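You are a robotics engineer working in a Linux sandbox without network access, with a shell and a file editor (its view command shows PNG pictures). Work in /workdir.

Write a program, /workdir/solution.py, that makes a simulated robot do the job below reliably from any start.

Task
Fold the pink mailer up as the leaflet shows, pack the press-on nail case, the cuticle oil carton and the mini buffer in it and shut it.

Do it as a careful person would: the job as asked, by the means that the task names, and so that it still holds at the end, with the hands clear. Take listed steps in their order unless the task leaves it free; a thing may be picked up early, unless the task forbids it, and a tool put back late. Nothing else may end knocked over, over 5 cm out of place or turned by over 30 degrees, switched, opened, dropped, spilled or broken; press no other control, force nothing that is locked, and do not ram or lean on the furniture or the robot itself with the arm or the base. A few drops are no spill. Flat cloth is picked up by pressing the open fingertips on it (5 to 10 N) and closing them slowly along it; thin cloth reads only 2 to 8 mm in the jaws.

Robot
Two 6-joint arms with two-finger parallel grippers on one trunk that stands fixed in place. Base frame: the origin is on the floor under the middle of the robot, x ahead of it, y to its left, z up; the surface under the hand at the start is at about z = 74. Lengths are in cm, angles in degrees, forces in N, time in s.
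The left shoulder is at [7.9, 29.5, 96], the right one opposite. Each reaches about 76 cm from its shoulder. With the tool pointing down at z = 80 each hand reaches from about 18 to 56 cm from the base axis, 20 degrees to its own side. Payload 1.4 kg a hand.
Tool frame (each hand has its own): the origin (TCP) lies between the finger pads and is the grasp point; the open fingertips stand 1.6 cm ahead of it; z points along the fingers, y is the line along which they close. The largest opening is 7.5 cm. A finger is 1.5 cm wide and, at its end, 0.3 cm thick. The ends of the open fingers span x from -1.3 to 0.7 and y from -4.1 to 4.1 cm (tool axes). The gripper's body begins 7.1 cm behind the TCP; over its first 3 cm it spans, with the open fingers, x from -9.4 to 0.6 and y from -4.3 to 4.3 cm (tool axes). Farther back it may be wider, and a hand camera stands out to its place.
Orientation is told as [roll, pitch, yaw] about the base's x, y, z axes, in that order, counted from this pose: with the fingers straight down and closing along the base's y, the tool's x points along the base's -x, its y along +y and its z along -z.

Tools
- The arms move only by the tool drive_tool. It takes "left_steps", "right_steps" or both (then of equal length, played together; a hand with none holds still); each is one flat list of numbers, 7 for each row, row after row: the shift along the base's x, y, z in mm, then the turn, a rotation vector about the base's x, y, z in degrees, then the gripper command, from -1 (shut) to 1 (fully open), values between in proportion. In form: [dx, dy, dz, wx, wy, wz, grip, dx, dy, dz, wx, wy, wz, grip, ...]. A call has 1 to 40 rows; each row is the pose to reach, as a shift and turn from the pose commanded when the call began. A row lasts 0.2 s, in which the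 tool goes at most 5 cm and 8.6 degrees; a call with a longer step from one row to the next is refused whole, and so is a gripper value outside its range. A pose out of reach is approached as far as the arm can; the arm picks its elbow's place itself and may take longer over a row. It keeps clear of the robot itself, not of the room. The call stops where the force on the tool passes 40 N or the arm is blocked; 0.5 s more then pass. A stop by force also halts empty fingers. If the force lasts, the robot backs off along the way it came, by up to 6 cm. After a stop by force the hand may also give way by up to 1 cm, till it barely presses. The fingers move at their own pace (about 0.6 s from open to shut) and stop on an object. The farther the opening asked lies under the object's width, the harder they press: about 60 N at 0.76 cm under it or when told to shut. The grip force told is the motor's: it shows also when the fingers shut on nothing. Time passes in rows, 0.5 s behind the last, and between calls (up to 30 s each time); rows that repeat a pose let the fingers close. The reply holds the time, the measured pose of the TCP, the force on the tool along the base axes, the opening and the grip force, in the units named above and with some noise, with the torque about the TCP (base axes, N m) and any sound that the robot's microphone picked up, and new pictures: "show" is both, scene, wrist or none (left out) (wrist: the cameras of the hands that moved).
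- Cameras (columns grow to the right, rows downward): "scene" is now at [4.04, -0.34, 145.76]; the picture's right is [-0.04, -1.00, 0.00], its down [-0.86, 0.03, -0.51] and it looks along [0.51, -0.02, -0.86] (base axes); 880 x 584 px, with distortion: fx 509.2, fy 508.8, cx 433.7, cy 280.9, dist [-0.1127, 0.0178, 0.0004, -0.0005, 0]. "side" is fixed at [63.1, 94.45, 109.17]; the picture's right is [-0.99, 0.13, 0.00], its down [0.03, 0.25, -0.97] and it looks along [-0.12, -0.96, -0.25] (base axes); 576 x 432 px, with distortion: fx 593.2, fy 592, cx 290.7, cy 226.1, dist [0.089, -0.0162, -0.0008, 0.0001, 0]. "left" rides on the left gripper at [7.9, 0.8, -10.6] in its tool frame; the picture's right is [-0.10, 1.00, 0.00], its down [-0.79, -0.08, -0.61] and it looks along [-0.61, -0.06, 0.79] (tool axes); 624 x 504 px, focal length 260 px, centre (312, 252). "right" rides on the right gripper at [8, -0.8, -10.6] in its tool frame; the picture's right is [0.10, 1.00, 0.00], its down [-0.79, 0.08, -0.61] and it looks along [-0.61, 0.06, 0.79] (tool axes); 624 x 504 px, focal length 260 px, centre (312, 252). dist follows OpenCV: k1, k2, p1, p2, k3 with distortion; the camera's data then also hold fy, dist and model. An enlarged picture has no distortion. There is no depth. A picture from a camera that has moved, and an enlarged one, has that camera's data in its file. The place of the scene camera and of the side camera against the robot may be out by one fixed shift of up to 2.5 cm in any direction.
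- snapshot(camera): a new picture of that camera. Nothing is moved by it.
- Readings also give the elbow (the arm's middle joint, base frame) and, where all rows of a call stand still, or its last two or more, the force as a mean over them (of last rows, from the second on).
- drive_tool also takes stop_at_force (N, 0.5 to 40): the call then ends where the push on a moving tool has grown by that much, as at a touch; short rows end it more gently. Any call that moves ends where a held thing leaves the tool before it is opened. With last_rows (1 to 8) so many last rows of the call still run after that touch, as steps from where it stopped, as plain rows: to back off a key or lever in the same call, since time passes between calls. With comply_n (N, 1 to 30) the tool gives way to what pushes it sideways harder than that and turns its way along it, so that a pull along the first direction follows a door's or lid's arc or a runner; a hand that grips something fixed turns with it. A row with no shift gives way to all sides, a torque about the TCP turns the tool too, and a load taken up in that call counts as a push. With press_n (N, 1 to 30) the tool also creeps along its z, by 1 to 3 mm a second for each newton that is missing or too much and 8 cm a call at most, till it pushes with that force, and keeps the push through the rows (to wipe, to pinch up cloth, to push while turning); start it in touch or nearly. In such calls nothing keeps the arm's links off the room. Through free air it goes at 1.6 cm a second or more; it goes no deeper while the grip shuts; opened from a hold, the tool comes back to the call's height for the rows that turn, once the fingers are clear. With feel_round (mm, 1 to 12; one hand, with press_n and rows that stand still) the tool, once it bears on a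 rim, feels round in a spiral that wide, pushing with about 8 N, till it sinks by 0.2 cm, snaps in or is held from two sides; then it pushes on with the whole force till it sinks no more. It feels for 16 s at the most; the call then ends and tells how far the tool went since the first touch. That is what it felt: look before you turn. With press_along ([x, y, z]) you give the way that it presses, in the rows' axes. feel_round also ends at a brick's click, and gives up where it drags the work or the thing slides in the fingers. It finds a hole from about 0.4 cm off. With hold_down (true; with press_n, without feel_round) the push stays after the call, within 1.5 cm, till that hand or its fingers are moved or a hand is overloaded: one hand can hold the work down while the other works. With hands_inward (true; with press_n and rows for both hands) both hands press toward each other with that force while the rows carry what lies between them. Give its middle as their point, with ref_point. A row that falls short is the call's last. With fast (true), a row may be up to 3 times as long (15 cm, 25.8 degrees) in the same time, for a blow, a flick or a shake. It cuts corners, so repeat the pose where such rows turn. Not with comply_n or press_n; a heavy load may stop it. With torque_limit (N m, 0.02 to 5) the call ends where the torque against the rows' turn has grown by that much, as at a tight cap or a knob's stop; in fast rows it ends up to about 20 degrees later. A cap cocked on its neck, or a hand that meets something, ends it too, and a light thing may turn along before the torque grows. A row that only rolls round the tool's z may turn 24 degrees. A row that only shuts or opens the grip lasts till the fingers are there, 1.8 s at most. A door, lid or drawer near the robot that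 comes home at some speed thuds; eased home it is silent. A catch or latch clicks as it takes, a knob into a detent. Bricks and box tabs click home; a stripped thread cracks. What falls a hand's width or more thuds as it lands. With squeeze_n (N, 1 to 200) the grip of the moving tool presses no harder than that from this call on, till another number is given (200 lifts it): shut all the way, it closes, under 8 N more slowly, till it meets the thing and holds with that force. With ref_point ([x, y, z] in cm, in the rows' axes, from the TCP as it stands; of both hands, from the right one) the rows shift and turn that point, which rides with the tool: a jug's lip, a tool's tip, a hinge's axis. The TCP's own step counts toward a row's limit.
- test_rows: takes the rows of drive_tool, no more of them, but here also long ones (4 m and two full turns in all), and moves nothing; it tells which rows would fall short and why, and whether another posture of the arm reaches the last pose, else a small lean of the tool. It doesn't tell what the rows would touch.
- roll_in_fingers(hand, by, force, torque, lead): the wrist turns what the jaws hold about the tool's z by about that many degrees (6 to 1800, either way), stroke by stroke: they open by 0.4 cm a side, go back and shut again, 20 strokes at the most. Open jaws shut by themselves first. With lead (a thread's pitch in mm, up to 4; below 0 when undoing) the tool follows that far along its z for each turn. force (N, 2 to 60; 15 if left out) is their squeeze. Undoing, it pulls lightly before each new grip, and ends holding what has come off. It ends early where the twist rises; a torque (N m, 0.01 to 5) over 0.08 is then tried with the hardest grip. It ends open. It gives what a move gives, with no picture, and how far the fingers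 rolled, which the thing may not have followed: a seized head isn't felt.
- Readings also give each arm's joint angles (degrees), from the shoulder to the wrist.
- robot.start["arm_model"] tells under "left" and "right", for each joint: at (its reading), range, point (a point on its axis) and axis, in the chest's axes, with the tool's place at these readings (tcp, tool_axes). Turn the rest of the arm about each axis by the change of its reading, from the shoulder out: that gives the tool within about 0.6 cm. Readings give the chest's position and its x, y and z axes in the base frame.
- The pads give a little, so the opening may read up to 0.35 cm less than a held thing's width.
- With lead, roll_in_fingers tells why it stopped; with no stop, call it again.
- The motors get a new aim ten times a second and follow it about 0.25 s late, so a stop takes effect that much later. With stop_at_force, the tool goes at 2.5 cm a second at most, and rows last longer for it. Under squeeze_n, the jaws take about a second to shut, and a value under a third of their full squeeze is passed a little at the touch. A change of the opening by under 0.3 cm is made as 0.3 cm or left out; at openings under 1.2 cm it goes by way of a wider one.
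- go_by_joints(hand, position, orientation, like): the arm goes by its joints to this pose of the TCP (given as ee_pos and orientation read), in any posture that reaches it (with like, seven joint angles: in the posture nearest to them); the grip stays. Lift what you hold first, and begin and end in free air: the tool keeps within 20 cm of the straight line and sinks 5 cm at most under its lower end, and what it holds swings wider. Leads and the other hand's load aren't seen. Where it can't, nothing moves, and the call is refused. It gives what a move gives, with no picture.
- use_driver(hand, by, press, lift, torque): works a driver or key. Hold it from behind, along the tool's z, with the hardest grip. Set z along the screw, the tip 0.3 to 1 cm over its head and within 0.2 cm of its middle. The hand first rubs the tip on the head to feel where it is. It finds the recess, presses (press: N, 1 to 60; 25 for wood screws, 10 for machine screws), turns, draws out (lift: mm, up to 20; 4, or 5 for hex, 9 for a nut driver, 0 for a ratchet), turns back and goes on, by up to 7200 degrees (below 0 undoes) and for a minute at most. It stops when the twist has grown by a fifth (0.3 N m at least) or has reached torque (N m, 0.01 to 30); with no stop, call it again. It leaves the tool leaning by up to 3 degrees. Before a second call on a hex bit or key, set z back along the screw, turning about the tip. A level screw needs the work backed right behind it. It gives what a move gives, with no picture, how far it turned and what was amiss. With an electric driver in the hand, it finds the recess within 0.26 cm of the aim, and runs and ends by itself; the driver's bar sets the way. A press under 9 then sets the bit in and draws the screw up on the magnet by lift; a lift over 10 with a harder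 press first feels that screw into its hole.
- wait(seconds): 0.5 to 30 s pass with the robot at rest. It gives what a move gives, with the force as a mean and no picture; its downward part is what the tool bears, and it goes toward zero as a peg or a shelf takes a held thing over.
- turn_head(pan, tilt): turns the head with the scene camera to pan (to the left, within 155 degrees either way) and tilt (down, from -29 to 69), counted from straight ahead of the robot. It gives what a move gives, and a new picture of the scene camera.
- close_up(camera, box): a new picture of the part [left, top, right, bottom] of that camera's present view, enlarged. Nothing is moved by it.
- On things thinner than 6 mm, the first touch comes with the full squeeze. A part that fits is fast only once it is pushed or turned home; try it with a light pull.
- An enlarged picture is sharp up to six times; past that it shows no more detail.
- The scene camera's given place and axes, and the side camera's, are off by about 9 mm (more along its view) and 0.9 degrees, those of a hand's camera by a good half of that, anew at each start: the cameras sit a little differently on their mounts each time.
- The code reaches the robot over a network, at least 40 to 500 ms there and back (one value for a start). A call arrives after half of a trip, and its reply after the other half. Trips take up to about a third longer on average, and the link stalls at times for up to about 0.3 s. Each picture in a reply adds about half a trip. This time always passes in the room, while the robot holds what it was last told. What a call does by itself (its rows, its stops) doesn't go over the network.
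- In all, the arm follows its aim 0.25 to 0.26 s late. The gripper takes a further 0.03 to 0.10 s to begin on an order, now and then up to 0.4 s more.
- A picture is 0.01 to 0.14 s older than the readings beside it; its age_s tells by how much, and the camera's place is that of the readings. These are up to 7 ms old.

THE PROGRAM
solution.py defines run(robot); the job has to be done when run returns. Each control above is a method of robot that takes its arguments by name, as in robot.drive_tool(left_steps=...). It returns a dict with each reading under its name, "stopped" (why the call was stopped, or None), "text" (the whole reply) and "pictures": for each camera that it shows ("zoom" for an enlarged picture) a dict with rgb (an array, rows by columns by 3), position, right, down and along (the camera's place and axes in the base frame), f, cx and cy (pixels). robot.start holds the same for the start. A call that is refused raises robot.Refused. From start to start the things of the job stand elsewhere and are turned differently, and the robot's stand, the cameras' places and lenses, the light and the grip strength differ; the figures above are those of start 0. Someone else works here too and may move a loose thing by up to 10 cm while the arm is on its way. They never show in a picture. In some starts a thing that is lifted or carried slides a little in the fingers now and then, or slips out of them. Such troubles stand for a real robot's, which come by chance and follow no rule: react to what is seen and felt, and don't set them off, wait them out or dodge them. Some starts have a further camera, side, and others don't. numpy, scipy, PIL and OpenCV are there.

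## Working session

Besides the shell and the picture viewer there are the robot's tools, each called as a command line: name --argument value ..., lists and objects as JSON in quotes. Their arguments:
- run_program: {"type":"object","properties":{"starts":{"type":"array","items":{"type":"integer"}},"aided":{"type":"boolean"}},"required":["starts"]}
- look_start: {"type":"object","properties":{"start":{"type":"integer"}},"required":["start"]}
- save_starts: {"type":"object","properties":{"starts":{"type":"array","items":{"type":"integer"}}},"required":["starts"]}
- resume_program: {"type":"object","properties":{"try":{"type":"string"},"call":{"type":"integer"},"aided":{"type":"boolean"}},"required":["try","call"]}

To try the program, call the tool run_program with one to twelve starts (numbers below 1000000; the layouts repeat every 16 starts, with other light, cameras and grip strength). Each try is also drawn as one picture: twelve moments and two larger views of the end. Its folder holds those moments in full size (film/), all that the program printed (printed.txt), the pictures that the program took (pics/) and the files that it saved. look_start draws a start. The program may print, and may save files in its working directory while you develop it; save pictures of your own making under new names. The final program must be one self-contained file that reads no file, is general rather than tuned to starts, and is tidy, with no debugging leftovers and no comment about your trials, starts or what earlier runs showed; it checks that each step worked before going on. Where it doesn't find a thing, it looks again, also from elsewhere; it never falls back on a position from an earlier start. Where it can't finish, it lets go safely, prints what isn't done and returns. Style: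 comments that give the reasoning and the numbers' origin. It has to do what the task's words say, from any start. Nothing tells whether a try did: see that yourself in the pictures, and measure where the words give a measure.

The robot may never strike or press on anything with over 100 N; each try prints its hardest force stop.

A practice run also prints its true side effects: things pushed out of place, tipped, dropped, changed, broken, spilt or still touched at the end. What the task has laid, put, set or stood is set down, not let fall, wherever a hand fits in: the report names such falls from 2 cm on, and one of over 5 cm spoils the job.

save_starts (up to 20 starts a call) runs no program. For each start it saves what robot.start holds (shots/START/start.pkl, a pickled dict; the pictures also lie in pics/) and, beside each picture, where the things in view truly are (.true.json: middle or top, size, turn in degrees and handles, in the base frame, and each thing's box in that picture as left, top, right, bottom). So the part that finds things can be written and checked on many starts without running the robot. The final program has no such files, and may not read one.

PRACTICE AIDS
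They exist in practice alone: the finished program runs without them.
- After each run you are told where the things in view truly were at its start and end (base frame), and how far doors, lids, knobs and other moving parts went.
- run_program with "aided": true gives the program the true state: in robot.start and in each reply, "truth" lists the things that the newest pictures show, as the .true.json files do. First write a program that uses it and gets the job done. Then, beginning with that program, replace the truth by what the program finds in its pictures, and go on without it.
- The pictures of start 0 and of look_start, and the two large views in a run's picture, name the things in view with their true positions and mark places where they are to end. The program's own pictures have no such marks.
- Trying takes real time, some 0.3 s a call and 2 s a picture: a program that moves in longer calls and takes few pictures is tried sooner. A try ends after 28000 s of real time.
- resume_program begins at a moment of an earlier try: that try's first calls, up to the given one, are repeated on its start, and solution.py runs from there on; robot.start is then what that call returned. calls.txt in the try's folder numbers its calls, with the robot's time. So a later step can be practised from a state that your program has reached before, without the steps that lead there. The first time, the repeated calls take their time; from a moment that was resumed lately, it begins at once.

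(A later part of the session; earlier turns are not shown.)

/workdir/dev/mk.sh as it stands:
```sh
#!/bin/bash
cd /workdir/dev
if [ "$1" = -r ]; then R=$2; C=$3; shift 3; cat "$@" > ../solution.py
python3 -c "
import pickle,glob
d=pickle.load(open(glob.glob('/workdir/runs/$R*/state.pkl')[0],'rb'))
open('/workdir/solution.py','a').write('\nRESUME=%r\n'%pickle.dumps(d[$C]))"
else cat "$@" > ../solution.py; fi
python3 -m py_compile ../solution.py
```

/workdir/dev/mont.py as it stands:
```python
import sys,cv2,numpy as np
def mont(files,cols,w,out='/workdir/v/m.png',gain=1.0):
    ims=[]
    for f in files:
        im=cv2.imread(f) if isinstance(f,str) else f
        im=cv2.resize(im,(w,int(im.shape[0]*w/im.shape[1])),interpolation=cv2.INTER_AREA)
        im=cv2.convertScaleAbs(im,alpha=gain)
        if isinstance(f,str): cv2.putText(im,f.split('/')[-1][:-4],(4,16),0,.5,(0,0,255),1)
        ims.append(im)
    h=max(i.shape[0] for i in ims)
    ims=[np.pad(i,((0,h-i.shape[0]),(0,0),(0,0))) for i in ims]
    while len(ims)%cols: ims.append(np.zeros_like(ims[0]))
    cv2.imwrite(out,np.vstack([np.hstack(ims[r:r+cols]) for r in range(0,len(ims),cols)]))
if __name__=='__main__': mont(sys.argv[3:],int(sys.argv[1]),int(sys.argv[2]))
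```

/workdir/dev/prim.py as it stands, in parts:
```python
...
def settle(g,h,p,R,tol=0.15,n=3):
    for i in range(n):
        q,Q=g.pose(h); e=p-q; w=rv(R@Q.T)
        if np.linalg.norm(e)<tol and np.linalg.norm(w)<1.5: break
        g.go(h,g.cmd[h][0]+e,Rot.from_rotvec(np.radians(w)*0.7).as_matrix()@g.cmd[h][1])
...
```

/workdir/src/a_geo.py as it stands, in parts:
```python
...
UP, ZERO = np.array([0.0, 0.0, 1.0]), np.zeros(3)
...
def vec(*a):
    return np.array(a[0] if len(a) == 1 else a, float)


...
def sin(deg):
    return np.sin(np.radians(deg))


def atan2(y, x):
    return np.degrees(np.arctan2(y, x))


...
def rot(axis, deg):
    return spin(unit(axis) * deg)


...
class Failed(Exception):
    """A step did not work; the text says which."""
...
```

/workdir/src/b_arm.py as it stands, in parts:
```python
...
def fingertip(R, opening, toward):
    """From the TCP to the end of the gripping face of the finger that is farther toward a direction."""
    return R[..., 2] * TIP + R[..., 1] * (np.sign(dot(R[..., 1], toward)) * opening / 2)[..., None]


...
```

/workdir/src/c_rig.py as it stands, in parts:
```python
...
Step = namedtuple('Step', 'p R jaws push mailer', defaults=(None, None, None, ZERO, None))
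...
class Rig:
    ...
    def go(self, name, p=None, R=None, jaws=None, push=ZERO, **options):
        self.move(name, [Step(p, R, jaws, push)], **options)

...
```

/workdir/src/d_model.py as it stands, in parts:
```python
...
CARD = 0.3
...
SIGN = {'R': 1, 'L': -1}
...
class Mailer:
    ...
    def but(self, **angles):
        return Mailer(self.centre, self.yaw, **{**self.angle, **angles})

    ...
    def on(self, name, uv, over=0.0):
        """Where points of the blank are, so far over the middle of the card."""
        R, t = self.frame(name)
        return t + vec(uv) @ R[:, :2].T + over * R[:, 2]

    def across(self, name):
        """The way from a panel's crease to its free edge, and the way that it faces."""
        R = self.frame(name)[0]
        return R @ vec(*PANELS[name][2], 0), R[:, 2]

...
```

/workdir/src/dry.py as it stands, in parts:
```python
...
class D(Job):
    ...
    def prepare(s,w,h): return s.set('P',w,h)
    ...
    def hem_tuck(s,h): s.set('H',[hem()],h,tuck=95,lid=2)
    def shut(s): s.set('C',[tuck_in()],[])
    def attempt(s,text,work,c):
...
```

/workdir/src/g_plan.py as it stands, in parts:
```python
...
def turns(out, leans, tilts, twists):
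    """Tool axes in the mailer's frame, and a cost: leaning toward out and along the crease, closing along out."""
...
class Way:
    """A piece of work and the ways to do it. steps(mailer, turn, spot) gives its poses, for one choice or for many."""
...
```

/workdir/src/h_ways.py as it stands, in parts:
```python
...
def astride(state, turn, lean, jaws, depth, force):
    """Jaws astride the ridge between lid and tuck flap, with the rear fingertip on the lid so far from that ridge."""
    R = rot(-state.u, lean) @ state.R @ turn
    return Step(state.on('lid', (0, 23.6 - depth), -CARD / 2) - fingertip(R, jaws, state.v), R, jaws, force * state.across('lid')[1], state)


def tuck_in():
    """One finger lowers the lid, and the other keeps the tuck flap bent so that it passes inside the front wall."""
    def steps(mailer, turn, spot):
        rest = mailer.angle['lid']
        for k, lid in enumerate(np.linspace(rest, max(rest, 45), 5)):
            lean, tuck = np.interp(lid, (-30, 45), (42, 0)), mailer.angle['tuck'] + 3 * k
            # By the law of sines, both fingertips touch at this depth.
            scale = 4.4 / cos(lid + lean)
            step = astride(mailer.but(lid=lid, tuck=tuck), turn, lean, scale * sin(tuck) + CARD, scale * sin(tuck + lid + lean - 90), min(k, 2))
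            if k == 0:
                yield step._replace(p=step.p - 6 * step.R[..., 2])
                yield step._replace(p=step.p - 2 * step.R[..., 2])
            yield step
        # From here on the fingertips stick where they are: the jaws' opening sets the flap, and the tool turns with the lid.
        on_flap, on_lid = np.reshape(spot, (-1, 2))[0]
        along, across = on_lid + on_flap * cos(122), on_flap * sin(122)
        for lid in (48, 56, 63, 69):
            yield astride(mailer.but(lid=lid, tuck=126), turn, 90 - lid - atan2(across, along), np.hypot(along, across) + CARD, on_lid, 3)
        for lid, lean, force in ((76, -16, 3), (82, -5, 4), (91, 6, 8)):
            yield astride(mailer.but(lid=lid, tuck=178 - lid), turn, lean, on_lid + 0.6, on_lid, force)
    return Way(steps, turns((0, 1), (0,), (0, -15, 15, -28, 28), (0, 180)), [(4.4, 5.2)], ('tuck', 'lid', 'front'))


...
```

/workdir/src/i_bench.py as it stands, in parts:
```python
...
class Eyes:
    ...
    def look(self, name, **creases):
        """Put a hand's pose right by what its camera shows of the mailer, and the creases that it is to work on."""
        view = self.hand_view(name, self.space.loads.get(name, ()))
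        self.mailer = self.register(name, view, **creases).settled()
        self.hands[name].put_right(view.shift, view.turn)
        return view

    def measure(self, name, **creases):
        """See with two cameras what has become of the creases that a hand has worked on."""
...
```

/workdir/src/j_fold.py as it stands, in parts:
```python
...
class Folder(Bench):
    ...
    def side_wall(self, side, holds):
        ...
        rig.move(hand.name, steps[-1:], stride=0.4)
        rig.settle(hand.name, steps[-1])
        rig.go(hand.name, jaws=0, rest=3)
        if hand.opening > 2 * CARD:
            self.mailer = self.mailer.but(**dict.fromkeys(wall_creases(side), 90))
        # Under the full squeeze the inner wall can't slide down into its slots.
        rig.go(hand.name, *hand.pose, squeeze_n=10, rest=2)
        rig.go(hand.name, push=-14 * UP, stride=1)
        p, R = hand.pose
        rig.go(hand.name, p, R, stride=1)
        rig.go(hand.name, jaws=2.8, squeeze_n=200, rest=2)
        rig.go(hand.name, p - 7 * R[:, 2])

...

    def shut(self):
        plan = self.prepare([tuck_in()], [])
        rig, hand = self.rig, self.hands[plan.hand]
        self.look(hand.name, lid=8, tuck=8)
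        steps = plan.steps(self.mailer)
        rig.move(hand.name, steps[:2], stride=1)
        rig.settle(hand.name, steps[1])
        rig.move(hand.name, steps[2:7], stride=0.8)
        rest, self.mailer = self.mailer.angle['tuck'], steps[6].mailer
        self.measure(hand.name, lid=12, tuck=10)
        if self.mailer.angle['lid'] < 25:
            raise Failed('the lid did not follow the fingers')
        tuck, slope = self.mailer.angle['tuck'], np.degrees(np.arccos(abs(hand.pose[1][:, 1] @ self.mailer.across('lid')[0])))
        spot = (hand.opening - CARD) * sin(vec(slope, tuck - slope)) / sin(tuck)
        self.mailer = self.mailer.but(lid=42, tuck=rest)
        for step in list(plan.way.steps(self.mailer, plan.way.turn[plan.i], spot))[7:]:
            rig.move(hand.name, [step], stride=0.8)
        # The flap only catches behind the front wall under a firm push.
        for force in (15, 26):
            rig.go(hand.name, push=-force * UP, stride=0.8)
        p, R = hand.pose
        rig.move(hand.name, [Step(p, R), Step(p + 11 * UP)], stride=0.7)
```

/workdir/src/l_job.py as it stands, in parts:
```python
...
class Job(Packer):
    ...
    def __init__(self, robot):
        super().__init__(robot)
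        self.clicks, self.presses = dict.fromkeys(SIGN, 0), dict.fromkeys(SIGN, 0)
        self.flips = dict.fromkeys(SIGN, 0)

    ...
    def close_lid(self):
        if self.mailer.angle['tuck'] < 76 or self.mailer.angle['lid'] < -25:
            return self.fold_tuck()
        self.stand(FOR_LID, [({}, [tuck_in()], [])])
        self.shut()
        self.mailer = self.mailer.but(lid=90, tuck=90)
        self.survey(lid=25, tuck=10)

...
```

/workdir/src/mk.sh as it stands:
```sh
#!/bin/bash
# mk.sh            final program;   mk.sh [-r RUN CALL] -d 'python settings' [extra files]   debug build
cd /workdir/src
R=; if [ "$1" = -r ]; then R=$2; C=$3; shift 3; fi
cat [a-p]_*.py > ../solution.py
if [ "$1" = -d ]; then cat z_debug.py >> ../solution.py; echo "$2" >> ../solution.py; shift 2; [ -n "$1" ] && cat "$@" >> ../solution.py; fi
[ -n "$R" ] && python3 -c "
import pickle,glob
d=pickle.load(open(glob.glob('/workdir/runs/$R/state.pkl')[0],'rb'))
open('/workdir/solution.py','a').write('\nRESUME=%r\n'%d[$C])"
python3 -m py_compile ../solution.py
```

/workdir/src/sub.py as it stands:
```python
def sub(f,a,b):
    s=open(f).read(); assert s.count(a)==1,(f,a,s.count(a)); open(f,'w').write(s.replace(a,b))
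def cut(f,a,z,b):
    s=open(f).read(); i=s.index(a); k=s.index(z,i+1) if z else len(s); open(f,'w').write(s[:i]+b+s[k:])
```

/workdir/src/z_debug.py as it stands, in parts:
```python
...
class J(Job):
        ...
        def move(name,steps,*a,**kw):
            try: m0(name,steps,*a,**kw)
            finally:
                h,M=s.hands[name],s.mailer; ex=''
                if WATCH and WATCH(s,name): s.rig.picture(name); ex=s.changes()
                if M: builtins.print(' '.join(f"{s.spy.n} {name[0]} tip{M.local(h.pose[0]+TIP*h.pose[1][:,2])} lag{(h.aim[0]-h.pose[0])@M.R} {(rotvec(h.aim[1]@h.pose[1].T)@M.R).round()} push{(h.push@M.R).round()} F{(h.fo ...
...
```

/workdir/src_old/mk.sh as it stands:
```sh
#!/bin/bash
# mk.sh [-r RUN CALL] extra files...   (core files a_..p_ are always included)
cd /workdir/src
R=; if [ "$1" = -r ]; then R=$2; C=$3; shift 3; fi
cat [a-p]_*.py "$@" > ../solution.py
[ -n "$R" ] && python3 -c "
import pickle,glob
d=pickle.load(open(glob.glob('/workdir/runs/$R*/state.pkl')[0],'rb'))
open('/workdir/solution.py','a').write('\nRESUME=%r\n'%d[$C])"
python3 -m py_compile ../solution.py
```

```bash
cd /workdir/src; W=170 ./tr 117_start2 636 666; echo; W=170 ./tr 117_start2 677 700; ls ../runs/117_start2/pics | wc -l; grep -nE "^(65[0-9]|66[0-4]) " ../runs/117_start2/calls.txt | head -3; ls ../runs/117_start2/pics | tr '\n' ' '
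```

```text
637 r tip[0.4 7.4 17.4] lag[0.3 -0.5 0.8] [-0 1 1] push[0 0 0] F[-5 3 -0] o4.9
639 r tip[0.8 7.3 17.8] lag[0.1 -0.5 0.8] [-0 2 1] push[0 0 0] F[-2 1 -2] o4.9
641 r tip[-0.3 -1.1 10.3] lag[0.3 0.3 0.1] [1 -0 -0] push[-0 -1 -1] F[7 3 1] o5.85 {lid=43 tuck=118 wingR=88}
645 r tip[0.1 -0.9 9.8] lag[-0.1 0.2 0.2] [0 1 0] push[0 -2 -2] F[7 5 2] o5.47 {lid=53 tuck=124}
647 r tip[0.2 -1.4 8.7] lag[-0.2 0.2 0.3] [1 1 0] push[-0 -2 -2] F[8 4 3] o5.47 {lid=63}
649 r tip[0.3 -1.6 7.7] lag[-0.2 0.1 0.4] [1 1 -0] push[0 -1 -3] F[7 5 4] o5.47 {lid=70}
651 r tip[0.3 -1.7 6.9] lag[-0.3 0 0.4] [1 1 0] push[0 -1 -3] F[8 5 3] o5.47 {lid=77}
653 r tip[0.1 -1.5 6.7] lag[-0.1 -0.9 0.3] [-3 1 0] push[0 -1 -3] F[-5 -5 3] o6.56 {lid=79 tuck=114}
655 r tip[0.1 -1.6 7.3] lag[-0.1 -1 -0.2] [-3 0 -0] push[-0 -1 -4] F[-5 -5 6] o6.63 {tuck=112}
657 r tip[0.1 -1 8.1] lag[-0.1 -1.6 -1.2] [-6 -1 -1] push[-0 0 -8] F[-2 -5 17] o6.73 {TILT 5}
659 r tip[0.2 -0.6 7.7] lag[-0.2 -2.1 -0.9] [-6 -0 -1] push[0 0 -15] F[2 -1 21] o6.77 {lid=84 TILT 9}
661 r tip[0.7 -0.2 6.8] lag[-0.7 -2.4 0] [-7 1 -1] push[0 0 -26] F[4 -2 29] o6.8 {back=86 lid=88 tuck=107 TILT 7}
663 r tip[0.6 0.4 17] lag[0.1 -0.6 0.8] [-1 1 -0] push[0 0 0] F[-0 -1 -4] o6.56 {back=90 lid=45 tuck=104 y=-7.2}
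665 r tip[11.5 37.7 37] lag[0.1 -0 0.4] [0 0 -0] push[0 0 0] F[-2 0 -1] o7.45


678 r tip[-0.1 -1.5 10.1] lag[0.1 0.7 0.1] [1 -0 -1] push[-0 -1 -1] F[-2 -3 3] o5.92 {lid=54 tuck=110}
682 r tip[-0.1 -1 10.6] lag[0.1 0.3 0.2] [-0 0 -1] push[-0 -2 -2] F[-6 -2 5] o5.2 {lid=51 tuck=122}
684 r tip[0 -1.7 9.7] lag[-0 0.4 0.1] [1 1 -1] push[-0 -2 -2] F[6 4 3] o5.2 {lid=58}
686 r tip[-0 -2 8.8] lag[0 0.4 0.1] [1 0 -0] push[-0 -1 -3] F[6 3 3] o5.2 {lid=65}
688 r tip[0 -2.2 8] lag[-0 0.3 0.1] [1 0 -0] push[-0 -1 -3] F[6 3 3] o5.2 {lid=71}
690 r tip[0.1 -2.4 6.6] lag[-0.1 -0.2 0.5] [0 1 0] push[-0 -1 -3] F[6 5 3] o6.29 {lid=81 tuck=108}
692 r tip[0 -2.3 6.8] lag[-0 -0.5 0.3] [-2 1 -0] push[-0 -1 -4] F[-6 -4 5] o6.36 {lid=83 tuck=105}
694 r tip[-0 -2.2 7.3] lag[0 -0.6 -0.5] [-3 -0 -0] push[0 0 -8] F[-2 -4 12] o6.39
696 r tip[0.1 -2.3 7.2] lag[-0.1 -0.6 -0.4] [-2 0 -0] push[0 0 -15] F[-0 -2 18] o6.36
698 r tip[0.6 -2.2 6.5] lag[-0.5 -0.7 0.3] [-2 1 -1] push[0 0 -26] F[2 -3 27] o6.36
700 r tip[0.4 -1.4 16.7] lag[0.2 -0.7 0.8] [-1 1 0] push[0 0 0] F[-0 0 -4] o6.29 {lid=45}

126
650:650 1399.9 s drive_tool
651:651 1400.2 s snapshot
652:652 1401.6 s drive_tool
605_right.json 605_right.png 607_right.json 607_right.png 613_left.json 613_left.png 620_zoom.json 620_zoom.png 621_left.json 621_left.png 626_right.json 626_right.png 636_scene.json 636_scene.png 637_zoom.json 637_zoom.png 639_left.json 639_left.png 647_scene.json 647_scene.png 648_zoom.json 648_zoom.png 650_left.json 650_left.png 656_right.json 656_right.png 669_zoom.json 669_zoom.png 670_right.json 670_right.png 672_right.json 672_right.png 680_right.json 680_right.png 689_zoom.json 689_zoom.png 690_right.json 690_right.png 692_right.json 692_right.png 693_right.json 693_right.png 695_right.json 695_right.png 697_right.json 697_right.png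 699_right.json 699_right.png 701_right.json 701_right.png 702_zoom.json 702_zoom.png 703_right.json 703_right.png 705_right.json 705_right.png 707_right.json 707_right.png 709_right.json 709_right.png 711_right.json 711_right.png 713_right.json 713_right.png 715_right.json 715_right.png 717_right.json 717_right.png 719_right.json 719_right.png 721_right.json 721_right.png 723_right.json 723_right.png 725_right.json 725_right.png 726_scene.json 726_scene.png 727_zoom.json 727_zoom.png 729_right.json 729_right.png 730_right.json 730_right.png 732_right.json 732_right.png 734_right.json 734_right.png 736_right.json 736_right.png 738_right.json 738_right.png 739_zoom.json 739_zoom.png 740_right.json 740_right.png 742_right.json 742_right.png 744_right.json 744_right.png 746_right.json 746_right.png 748_right.json 748_right.png 750_right.json 750_right.png 752_right.json 752_right.png 754_right.json 754_right.png 756_right.json 756_right.png 758_right.json 758_right.png 760_right.json 760_right.png 762_right.json 762_right.png 763_scene.json 763_scene.png 764_zoom.json 764_zoom.png 765_scene.json 765_scene.png 766_zoom.json 766_zoom.png 
```

```bash
cd /workdir/runs/117_start2/pics; python3 ../../../dev/mont.py 3 420 711_right.png 713_right.png 721_right.png 748_right.png 752_right.png 758_right.png
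```

```text
(no output)
```

View /workdir/v/m.png

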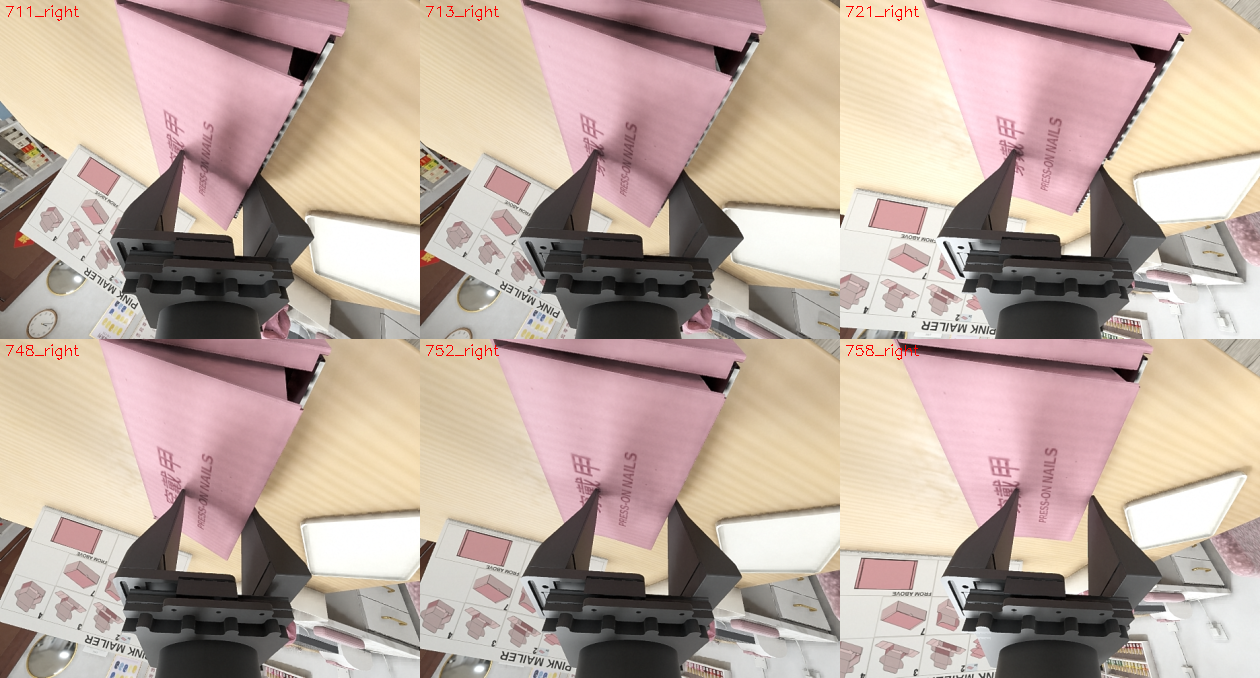

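```bash
cd /workdir/src; python3 - <<'E'
from sub import *
cut('h_ways.py',"        for lid in (48, 56, 63, 69):","    return Way(steps, turns((0, 1), (0,), (0, -15, 15, -28, 28), (0, 180)), [(4.4","""        for lid in np.linspace(max(rest, 45) + 3, 68, 3):
            yield astride(mailer.but(lid=lid, tuck=122), turn, 90 - lid - atan2(across, along), np.hypot(along, across) + CARD, on_lid, 3)
        # With the flap's edge inside, the front finger climbs over the ridge, and comes down on the lid just behind it.
        for lid, lean, ahead, force in ((69, -12, 0.4, 3), (69, 8, 0.7, 3), (76, 22, 0.7, 3), (89, 16, -1.5, 4), (91, 0, -1.5, 6)):
            yield astride(mailer.but(lid=lid, tuck=178 - lid), turn, lean, on_lid + ahead, on_lid, force)
        state, R = mailer.but(lid=91, tuck=90), rot(mailer.u, 12) @ mailer.R @ turn
        yield Step(state.on('lid', (0, 22.1), -CARD / 2) - fingertip(R, on_lid - 1.5, -state.v), R, on_lid - 1.5, -8 * UP, state)
""")
cut('j_fold.py',"    def shut(self)","        p, R = hand.pose\n        rig.move(hand.name, [Step(p, R), Step(p + 11","""    def shut(self, force):
        plan = self.prepare([tuck_in()], [])
        rig, hand = self.rig, self.hands[plan.hand]
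        self.look(hand.name, lid=8, tuck=8)
        steps = plan.steps(self.mailer)
        rig.move(hand.name, steps[:2], stride=1)
        rig.settle(hand.name, steps[1])
        rig.move(hand.name, steps[2:7], stride=0.8)
        self.mailer = steps[6].mailer
        self.measure(hand.name, lid=12, tuck=10)
        if self.mailer.angle['lid'] < 25:
            raise Failed('the lid did not follow the fingers')
        # Both fingertips touch, so the angles tell where they are on flap and lid, and with that where the hand is.
        (p, R), tuck = hand.pose, self.mailer.angle['tuck']
        slope = np.degrees(np.arccos(abs(R[:, 1] @ self.mailer.across('lid')[0])))
        spot = (hand.opening - CARD) * sin(vec(slope, tuck - slope)) / sin(tuck)
        off = self.mailer.on('lid', (0, 23.6 - spot[1]), -CARD / 2) - p - fingertip(R, hand.opening, self.mailer.v)
        hand.shift = hand.shift + off - self.mailer.u * (off @ self.mailer.u)
        for step in list(plan.way.steps(self.mailer, plan.way.turn[plan.i], spot))[7:]:
            rig.move(hand.name, [step], stride=0.8)
        # The flap only catches behind the front wall under a firm push.
        for share in (0.6, 1):
            rig.go(hand.name, push=-share * force * UP, stride=0.8)
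""")
sub('l_job.py',"        self.shut()\n","        self.shuts += 1\n        self.shut(min(21 + 4 * self.shuts, 33))\n")
sub('l_job.py',"self.flips = dict.fromkeys(SIGN, 0)","self.flips, self.shuts = dict.fromkeys(SIGN, 0), 0")
sub('dry.py',"def shut(s)","shuts=0\n    def shut(s,f)")
E
./mk.sh -r 117_start2 630 -d 'TRIES=2; MAX_TIME=1800; WATCH=lambda s,n: s.last=="shut the lid"'; grep -n "" ../runs/117_start2/calls.txt | sed -n '629,631p'
```

```text
629:629 1372.2 s close_up
630:630 1372.7 s snapshot
631:631 1379.9 s drive_tool
```

resume_program --try "117_start2" --call 630 --aided true

```text
start 2: the program ran to its end; ended at 1487 s after 84 calls; force stops 0; side effects: none; picture: runs/118_start2/film.png
truly, at the start (base frame, cm): pink mailer middle [44.9, -24.7, 74.1], turned -71.0 degrees; press-on nail case middle [50.2, 27.5, 75.2], turned -43.0 degrees; pink mailer inside top [45.3, -24.6, 74.3], turned -71.0 degrees; cuticle oil carton middle [45.3, 22.3, 75.2], turned -43.0 degrees; mini buffer middle [41.4, 18.2, 75.2], turned -43.0 degrees; pink mailer left front ear middle [32.5, -16.2, 74.1], turned to -0.0 degrees (shut 90.0, open 0.0); pink mailer left outer wall middle [40.6, -12.4, 74.1], turned to -0.0 degrees (shut 90.0, open 0.0); pink mailer front wall middle [36.4, -27.7, 74.1], turned to 0.0 degrees (shut 90.0, open 0.0); pink mailer left wall top middle [39.5, -9.1, 74.1], turned to 0.0 degrees (shut 90.0, open 0.0); pink mailer left inner wall middle [38.4, -5.9, 74.1], turned to 0.0 degrees (shut 90.0, open 0.0); pink mailer left back ear middle [49.3, -10.3, 74.1], turned to 0.0 degrees (shut 90.0, open 0.0); pink mailer back wall middle [53.5, -21.7, 74.1], turned to -0.0 degrees (shut 90.0, open 0.0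); cream order tray middle [46.1, 23.1, 74.6], turned -43.0 degrees; pink mailer right front ear middle [40.5, -39.1, 74.1], turned to -0.0 degrees (shut 90.0, open 0.0); pink mailer right outer wall middle [49.2, -37.0, 74.1], turned to -0.0 degrees (shut 90.0, open 0.0); pink mailer left lid wing middle [58.3, -8.3, 74.1], turned to 0.0 degrees (shut 90.0, open 0.0)
truly, at the end (base frame, cm): pink mailer middle [39.6, -5.8, 74.1], turned -167.0 degrees; press-on nail case middle [42.1, -6.5, 75.1], turned -169.0 degrees; pink mailer inside top [39.7, -6.2, 74.3], turned -167.0 degrees; cuticle oil carton middle [40.0, -1.9, 75.1], turned -167.0 degrees; mini buffer middle [34.7, -8.6, 75.1], turned -77.0 degrees
truly, parts that move: pink mailer left front ear turns from 90 (shut) to 0 (open) degrees: -0 at the start, -0 to 89.5 on the way, 89.5 at the end; pink mailer left outer wall turns from 90 (shut) to 0 (open) degrees: -0 at the start, -0 to 89.6 on the way, 89.6 at the end; pink mailer front wall turns from 90 (shut) to 0 (open) degrees: 0 at the start, 0 to 91.2 on the way, 90.3 at the end; pink mailer left wall top turns from 90 (shut) to 0 (open) degrees: 0 at the start, 0 to 84.5 on the way, 84.4 at the end; pink mailer left inner wall turns from 90 (shut) to 0 (open) degrees: 0 at the start, 0 to 95 on the way, 95 at the end; pink mailer left back ear turns from 90 (shut) to 0 (open) degrees: 0 at the start, 0 to 89.5 on the way, 89.5 at the end; pink mailer back wall turns from 90 (shut) to 0 (open) degrees: -0 at the start, -0 to 91.2 on the way, 91.2 at the end; pink mailer right front ear turns from 90 (shut) to 0 (open) degrees: -0 at the start, -0 to 89.5 on the way, 89.5 at the end
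Not done: shut the lid.
```

```bash
cd /workdir/src; ./lg 118_start2; W=170 ./tr 118_start2 640 700
```

```text
== 630 shut the lid 0s
630 PLAN tuck_in 2.5 r [4.4 5.2] z[-0.3 0.2 -0.9] x[1 0.1 -0.3]
633 look r 0.4 lid~-15/-11 tuck~106/104 
643 measure r 0.9 lid~46/42 tuck~120/119 
671 stock lid~44/42 tuck~101/104 
== 671 shut the lid 95s
671 PLAN tuck_in 2.5 r [4.4 5.2] z[-0.3 0.2 -0.9] x[1 0.1 -0.3]
674 look r 0.4 lid~45/42 tuck~103/104 
684 measure r 0.5 lid~56/54 tuck~106/109 wingL~106/89 
712 stock lid~44/42 tuck~103/104 wingL~106/89 
714 stock wingL~107/89 
Not done: shut the lid.
641 r tip[-0.3 -1 10.3] lag[0.3 0.3 0.1] [1 0 -0] push[-0 -1 -1] F[6 3 1] o5.85 {lid=42 tuck=119 wingR=88}
645 r tip[0.2 -0.9 9.4] lag[-0.2 0.1 0.4] [1 1 0] push[0 -2 -2] F[7 4 2] o5.64 {lid=48 tuck=122}
647 r tip[0.2 -1.4 8.2] lag[-0.2 0.2 0.4] [1 1 -0] push[-0 -2 -3] F[7 5 2] o5.64 {lid=58}
649 r tip[0.3 -1.7 7] lag[-0.2 0.2 0.5] [1 1 0] push[-0 -1 -3] F[8 5 3] o5.64 {lid=67}
651 r tip[0.2 -1.6 7.1] lag[-0.1 -0.5 0.7] [-2 1 0] push[-0 -1 -3] F[-7 -5 3] o6.66 {tuck=114}
653 r tip[-0 -1.6 8.2] lag[0.1 -0.6 0.7] [-1 1 1] push[-0 -1 -3] F[-6 -3 2] o6.97 {tuck=105}
655 r tip[-0.1 -1.3 9.3] lag[0.1 -0.9 -0.1] [-3 0 0] push[-0 -1 -3] F[-4 -0 6] o7.04 {lid=62}
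657 r tip[-0.1 -2.1 7.4] lag[0.1 0.5 -0.1] [2 0 -1] push[0 -0 -4] F[-1 0 11] o4.69 {lid=83}
659 r tip[-0 -2.4 7.1] lag[0 0.6 -0.6] [3 1 -0] push[-0 0 -6] F[6 3 11] o4.73
661 r tip[-0 -2.5 7.6] lag[0 0.7 -0.7] [3 1 -0] push[0 0 -8] F[6 2 14] o4.73
663 r tip[0 -2.4 7.5] lag[-0 0.7 -0.6] [2 1 0] push[0 0 -15] F[5 2 20] o4.69 {tuck=107}
665 r tip[0.4 -2.3 6.8] lag[-0.4 0.5 0.1] [2 2 0] push[0 0 -25] F[3 1 28] o4.69
667 r tip[0.3 -2 16.9] lag[0.2 -0.2 0.9] [0 1 1] push[0 0 0] F[0 -0 -4] o4.73 {lid=42 tuck=104}
669 r tip[11.1 38 37.1] lag[0.3 -0.2 0.3] [0 -0 -0] push[0 0 0] F[-3 1 2] o7.51
673 r tip[1.3 -1.3 16.4] lag[0.2 -0.2 0.5] [-0 -0 1] push[0 0 0] F[0 1 3] o6.39
676 r tip[0.4 -1.3 12.4] lag[0.2 -0.2 0.4] [0 0 0] push[0 0 0] F[0 0 2] o6.39
678 r tip[0.6 -1.4 12.4] lag[0.1 -0.3 0.8] [-0 1 0] push[0 0 0] F[-8 -2 -1] o6.39
680 r tip[0.8 -1.3 12.5] lag[-0.2 -0.5 1] [-0 2 1] push[0 0 0] F[-0 -0 -4] o6.39
682 r tip[-0.2 -1.7 10.4] lag[0.2 0.7 0.1] [1 -0 -1] push[0 -1 -1] F[-4 -3 2] o5.92 {lid=54 tuck=109}
686 r tip[-0.1 -2 9.3] lag[0.1 0.5 0.1] [1 0 -1] push[-0 -2 -3] F[8 3 4] o5.17 {lid=58 tuck=123}
688 r tip[-0.2 -2.3 8.8] lag[0.2 0.5 0] [2 -0 -0] push[0 -1 -3] F[6 2 3] o5.17 {lid=63}
690 r tip[-0.2 -2.4 8.2] lag[0.2 0.5 0.1] [1 -0 -0] push[-0 -1 -3] F[5 3 4] o5.17 {lid=68}
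692 r tip[-0.2 -2.5 7.4] lag[0.2 0.1 0.6] [1 0 0] push[-0 -1 -3] F[5 4 1] o6.09 {lid=72 tuck=112}
694 r tip[-0.2 -2.1 8.6] lag[0.2 -0.4 0.4] [-1 -0 0] push[-0 -1 -3] F[-5 -3 4] o6.43 {lid=69 tuck=105}
696 r tip[-0.3 -1.9 9.7] lag[0.3 -0.6 -0.5] [-2 -0 0] push[-0 -1 -3] F[-3 -1 5] o6.46 {lid=66}
698 r tip[-0 -2.1 7.6] lag[0 0.3 -0.3] [3 0 -0] push[-0 -0 -4] F[5 2 12] o4.15 {lid=83}
700 r tip[0 -2.4 7.3] lag[-0 0.4 -0.8] [3 1 -0] push[0 0 -6] F[7 3 13] o4.18
```

```bash
cd /workdir/src; ls; ls -d ../*/ ; ls ../tries 2>/dev/null | tail -5; wc -l *.py; cat mk.sh; cat lg tr
```

```text
a_geo.py
b_arm.py
c_rig.py
d_model.py
dry.py
dry.txt
e_see.py
ev.py
f_find.py
fmap.py
g_plan.py
h_ways.py
i_bench.py
j_fold.py
k_pack.py
l_job.py
lg
lib.py
mk.sh
sub.py
sv.py
t.py
t2.py
t3.py
tr
x1.py
x2.py
z_debug.py
../__pycache__/
../dev/
../pics/
../runs/
../shots/
../src/
../src_old/
../start0/
../v/
    98 a_geo.py
   115 b_arm.py
   174 c_rig.py
   142 d_model.py
    52 dry.py
   233 e_see.py
    27 ev.py
   157 f_find.py
    17 fmap.py
   197 g_plan.py
   434 h_ways.py
   277 i_bench.py
   229 j_fold.py
   179 k_pack.py
   183 l_job.py
    60 lib.py
     4 sub.py
     6 sv.py
    13 t.py
     6 t2.py
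    14 t3.py
    17 x1.py
    13 x2.py
   136 z_debug.py
  2783 total
#!/bin/bash
# mk.sh            final program;   mk.sh [-r RUN CALL] -d 'python settings' [extra files]   debug build
cd /workdir/src
R=; if [ "$1" = -r ]; then R=$2; C=$3; shift 3; fi
cat [a-p]_*.py > ../solution.py
if [ "$1" = -d ]; then cat z_debug.py >> ../solution.py; echo "$2" >> ../solution.py; shift 2; [ -n "$1" ] && cat "$@" >> ../solution.py; fi
[ -n "$R" ] && python3 -c "
import pickle,glob
d=pickle.load(open(glob.glob('/workdir/runs/$R/state.pkl')[0],'rb'))
open('/workdir/solution.py','a').write('\nRESUME=%r\n'%d[$C])"
python3 -m py_compile ../solution.py
#!/bin/bash
# lg RUN [from [to]] : log without routine looks
awk -v a=${2:-0} -v b=${3:-99999} '{n=($1=="=="||$1==">>")?$2:$1; if(n+0>0)m=n+0} m>=a&&m<=b' /workdir/runs/$1/log.txt | grep -vE "^[0-9]+ (feel|look . by[01]\.. [^~{]*$)" | sed -E 's/ hand out of reach.*row [0-9]+://; s/ by([0-9.]+) \[[^]]*\]\[[^]]*\]/ \1/; s/ d\[[^]]*\]-?[0-2]( |$)/ /; s/(PLAN [a-z_]+ [-0-9.]+ .) .*(\| .).*/\1\2/; s/\(([0-9]+)s, t=[0-9]+\)/\1s/' | sed -E 's/ (top|inner)[RL]~90.[0-9]+//g' | cut -c1-${W:-150}
#!/bin/bash
awk -v a=$2 -v b=$3 '$1>=a&&$1<=b' /workdir/runs/$1/trace.txt | cut -c1-${W:-140}; echo
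```

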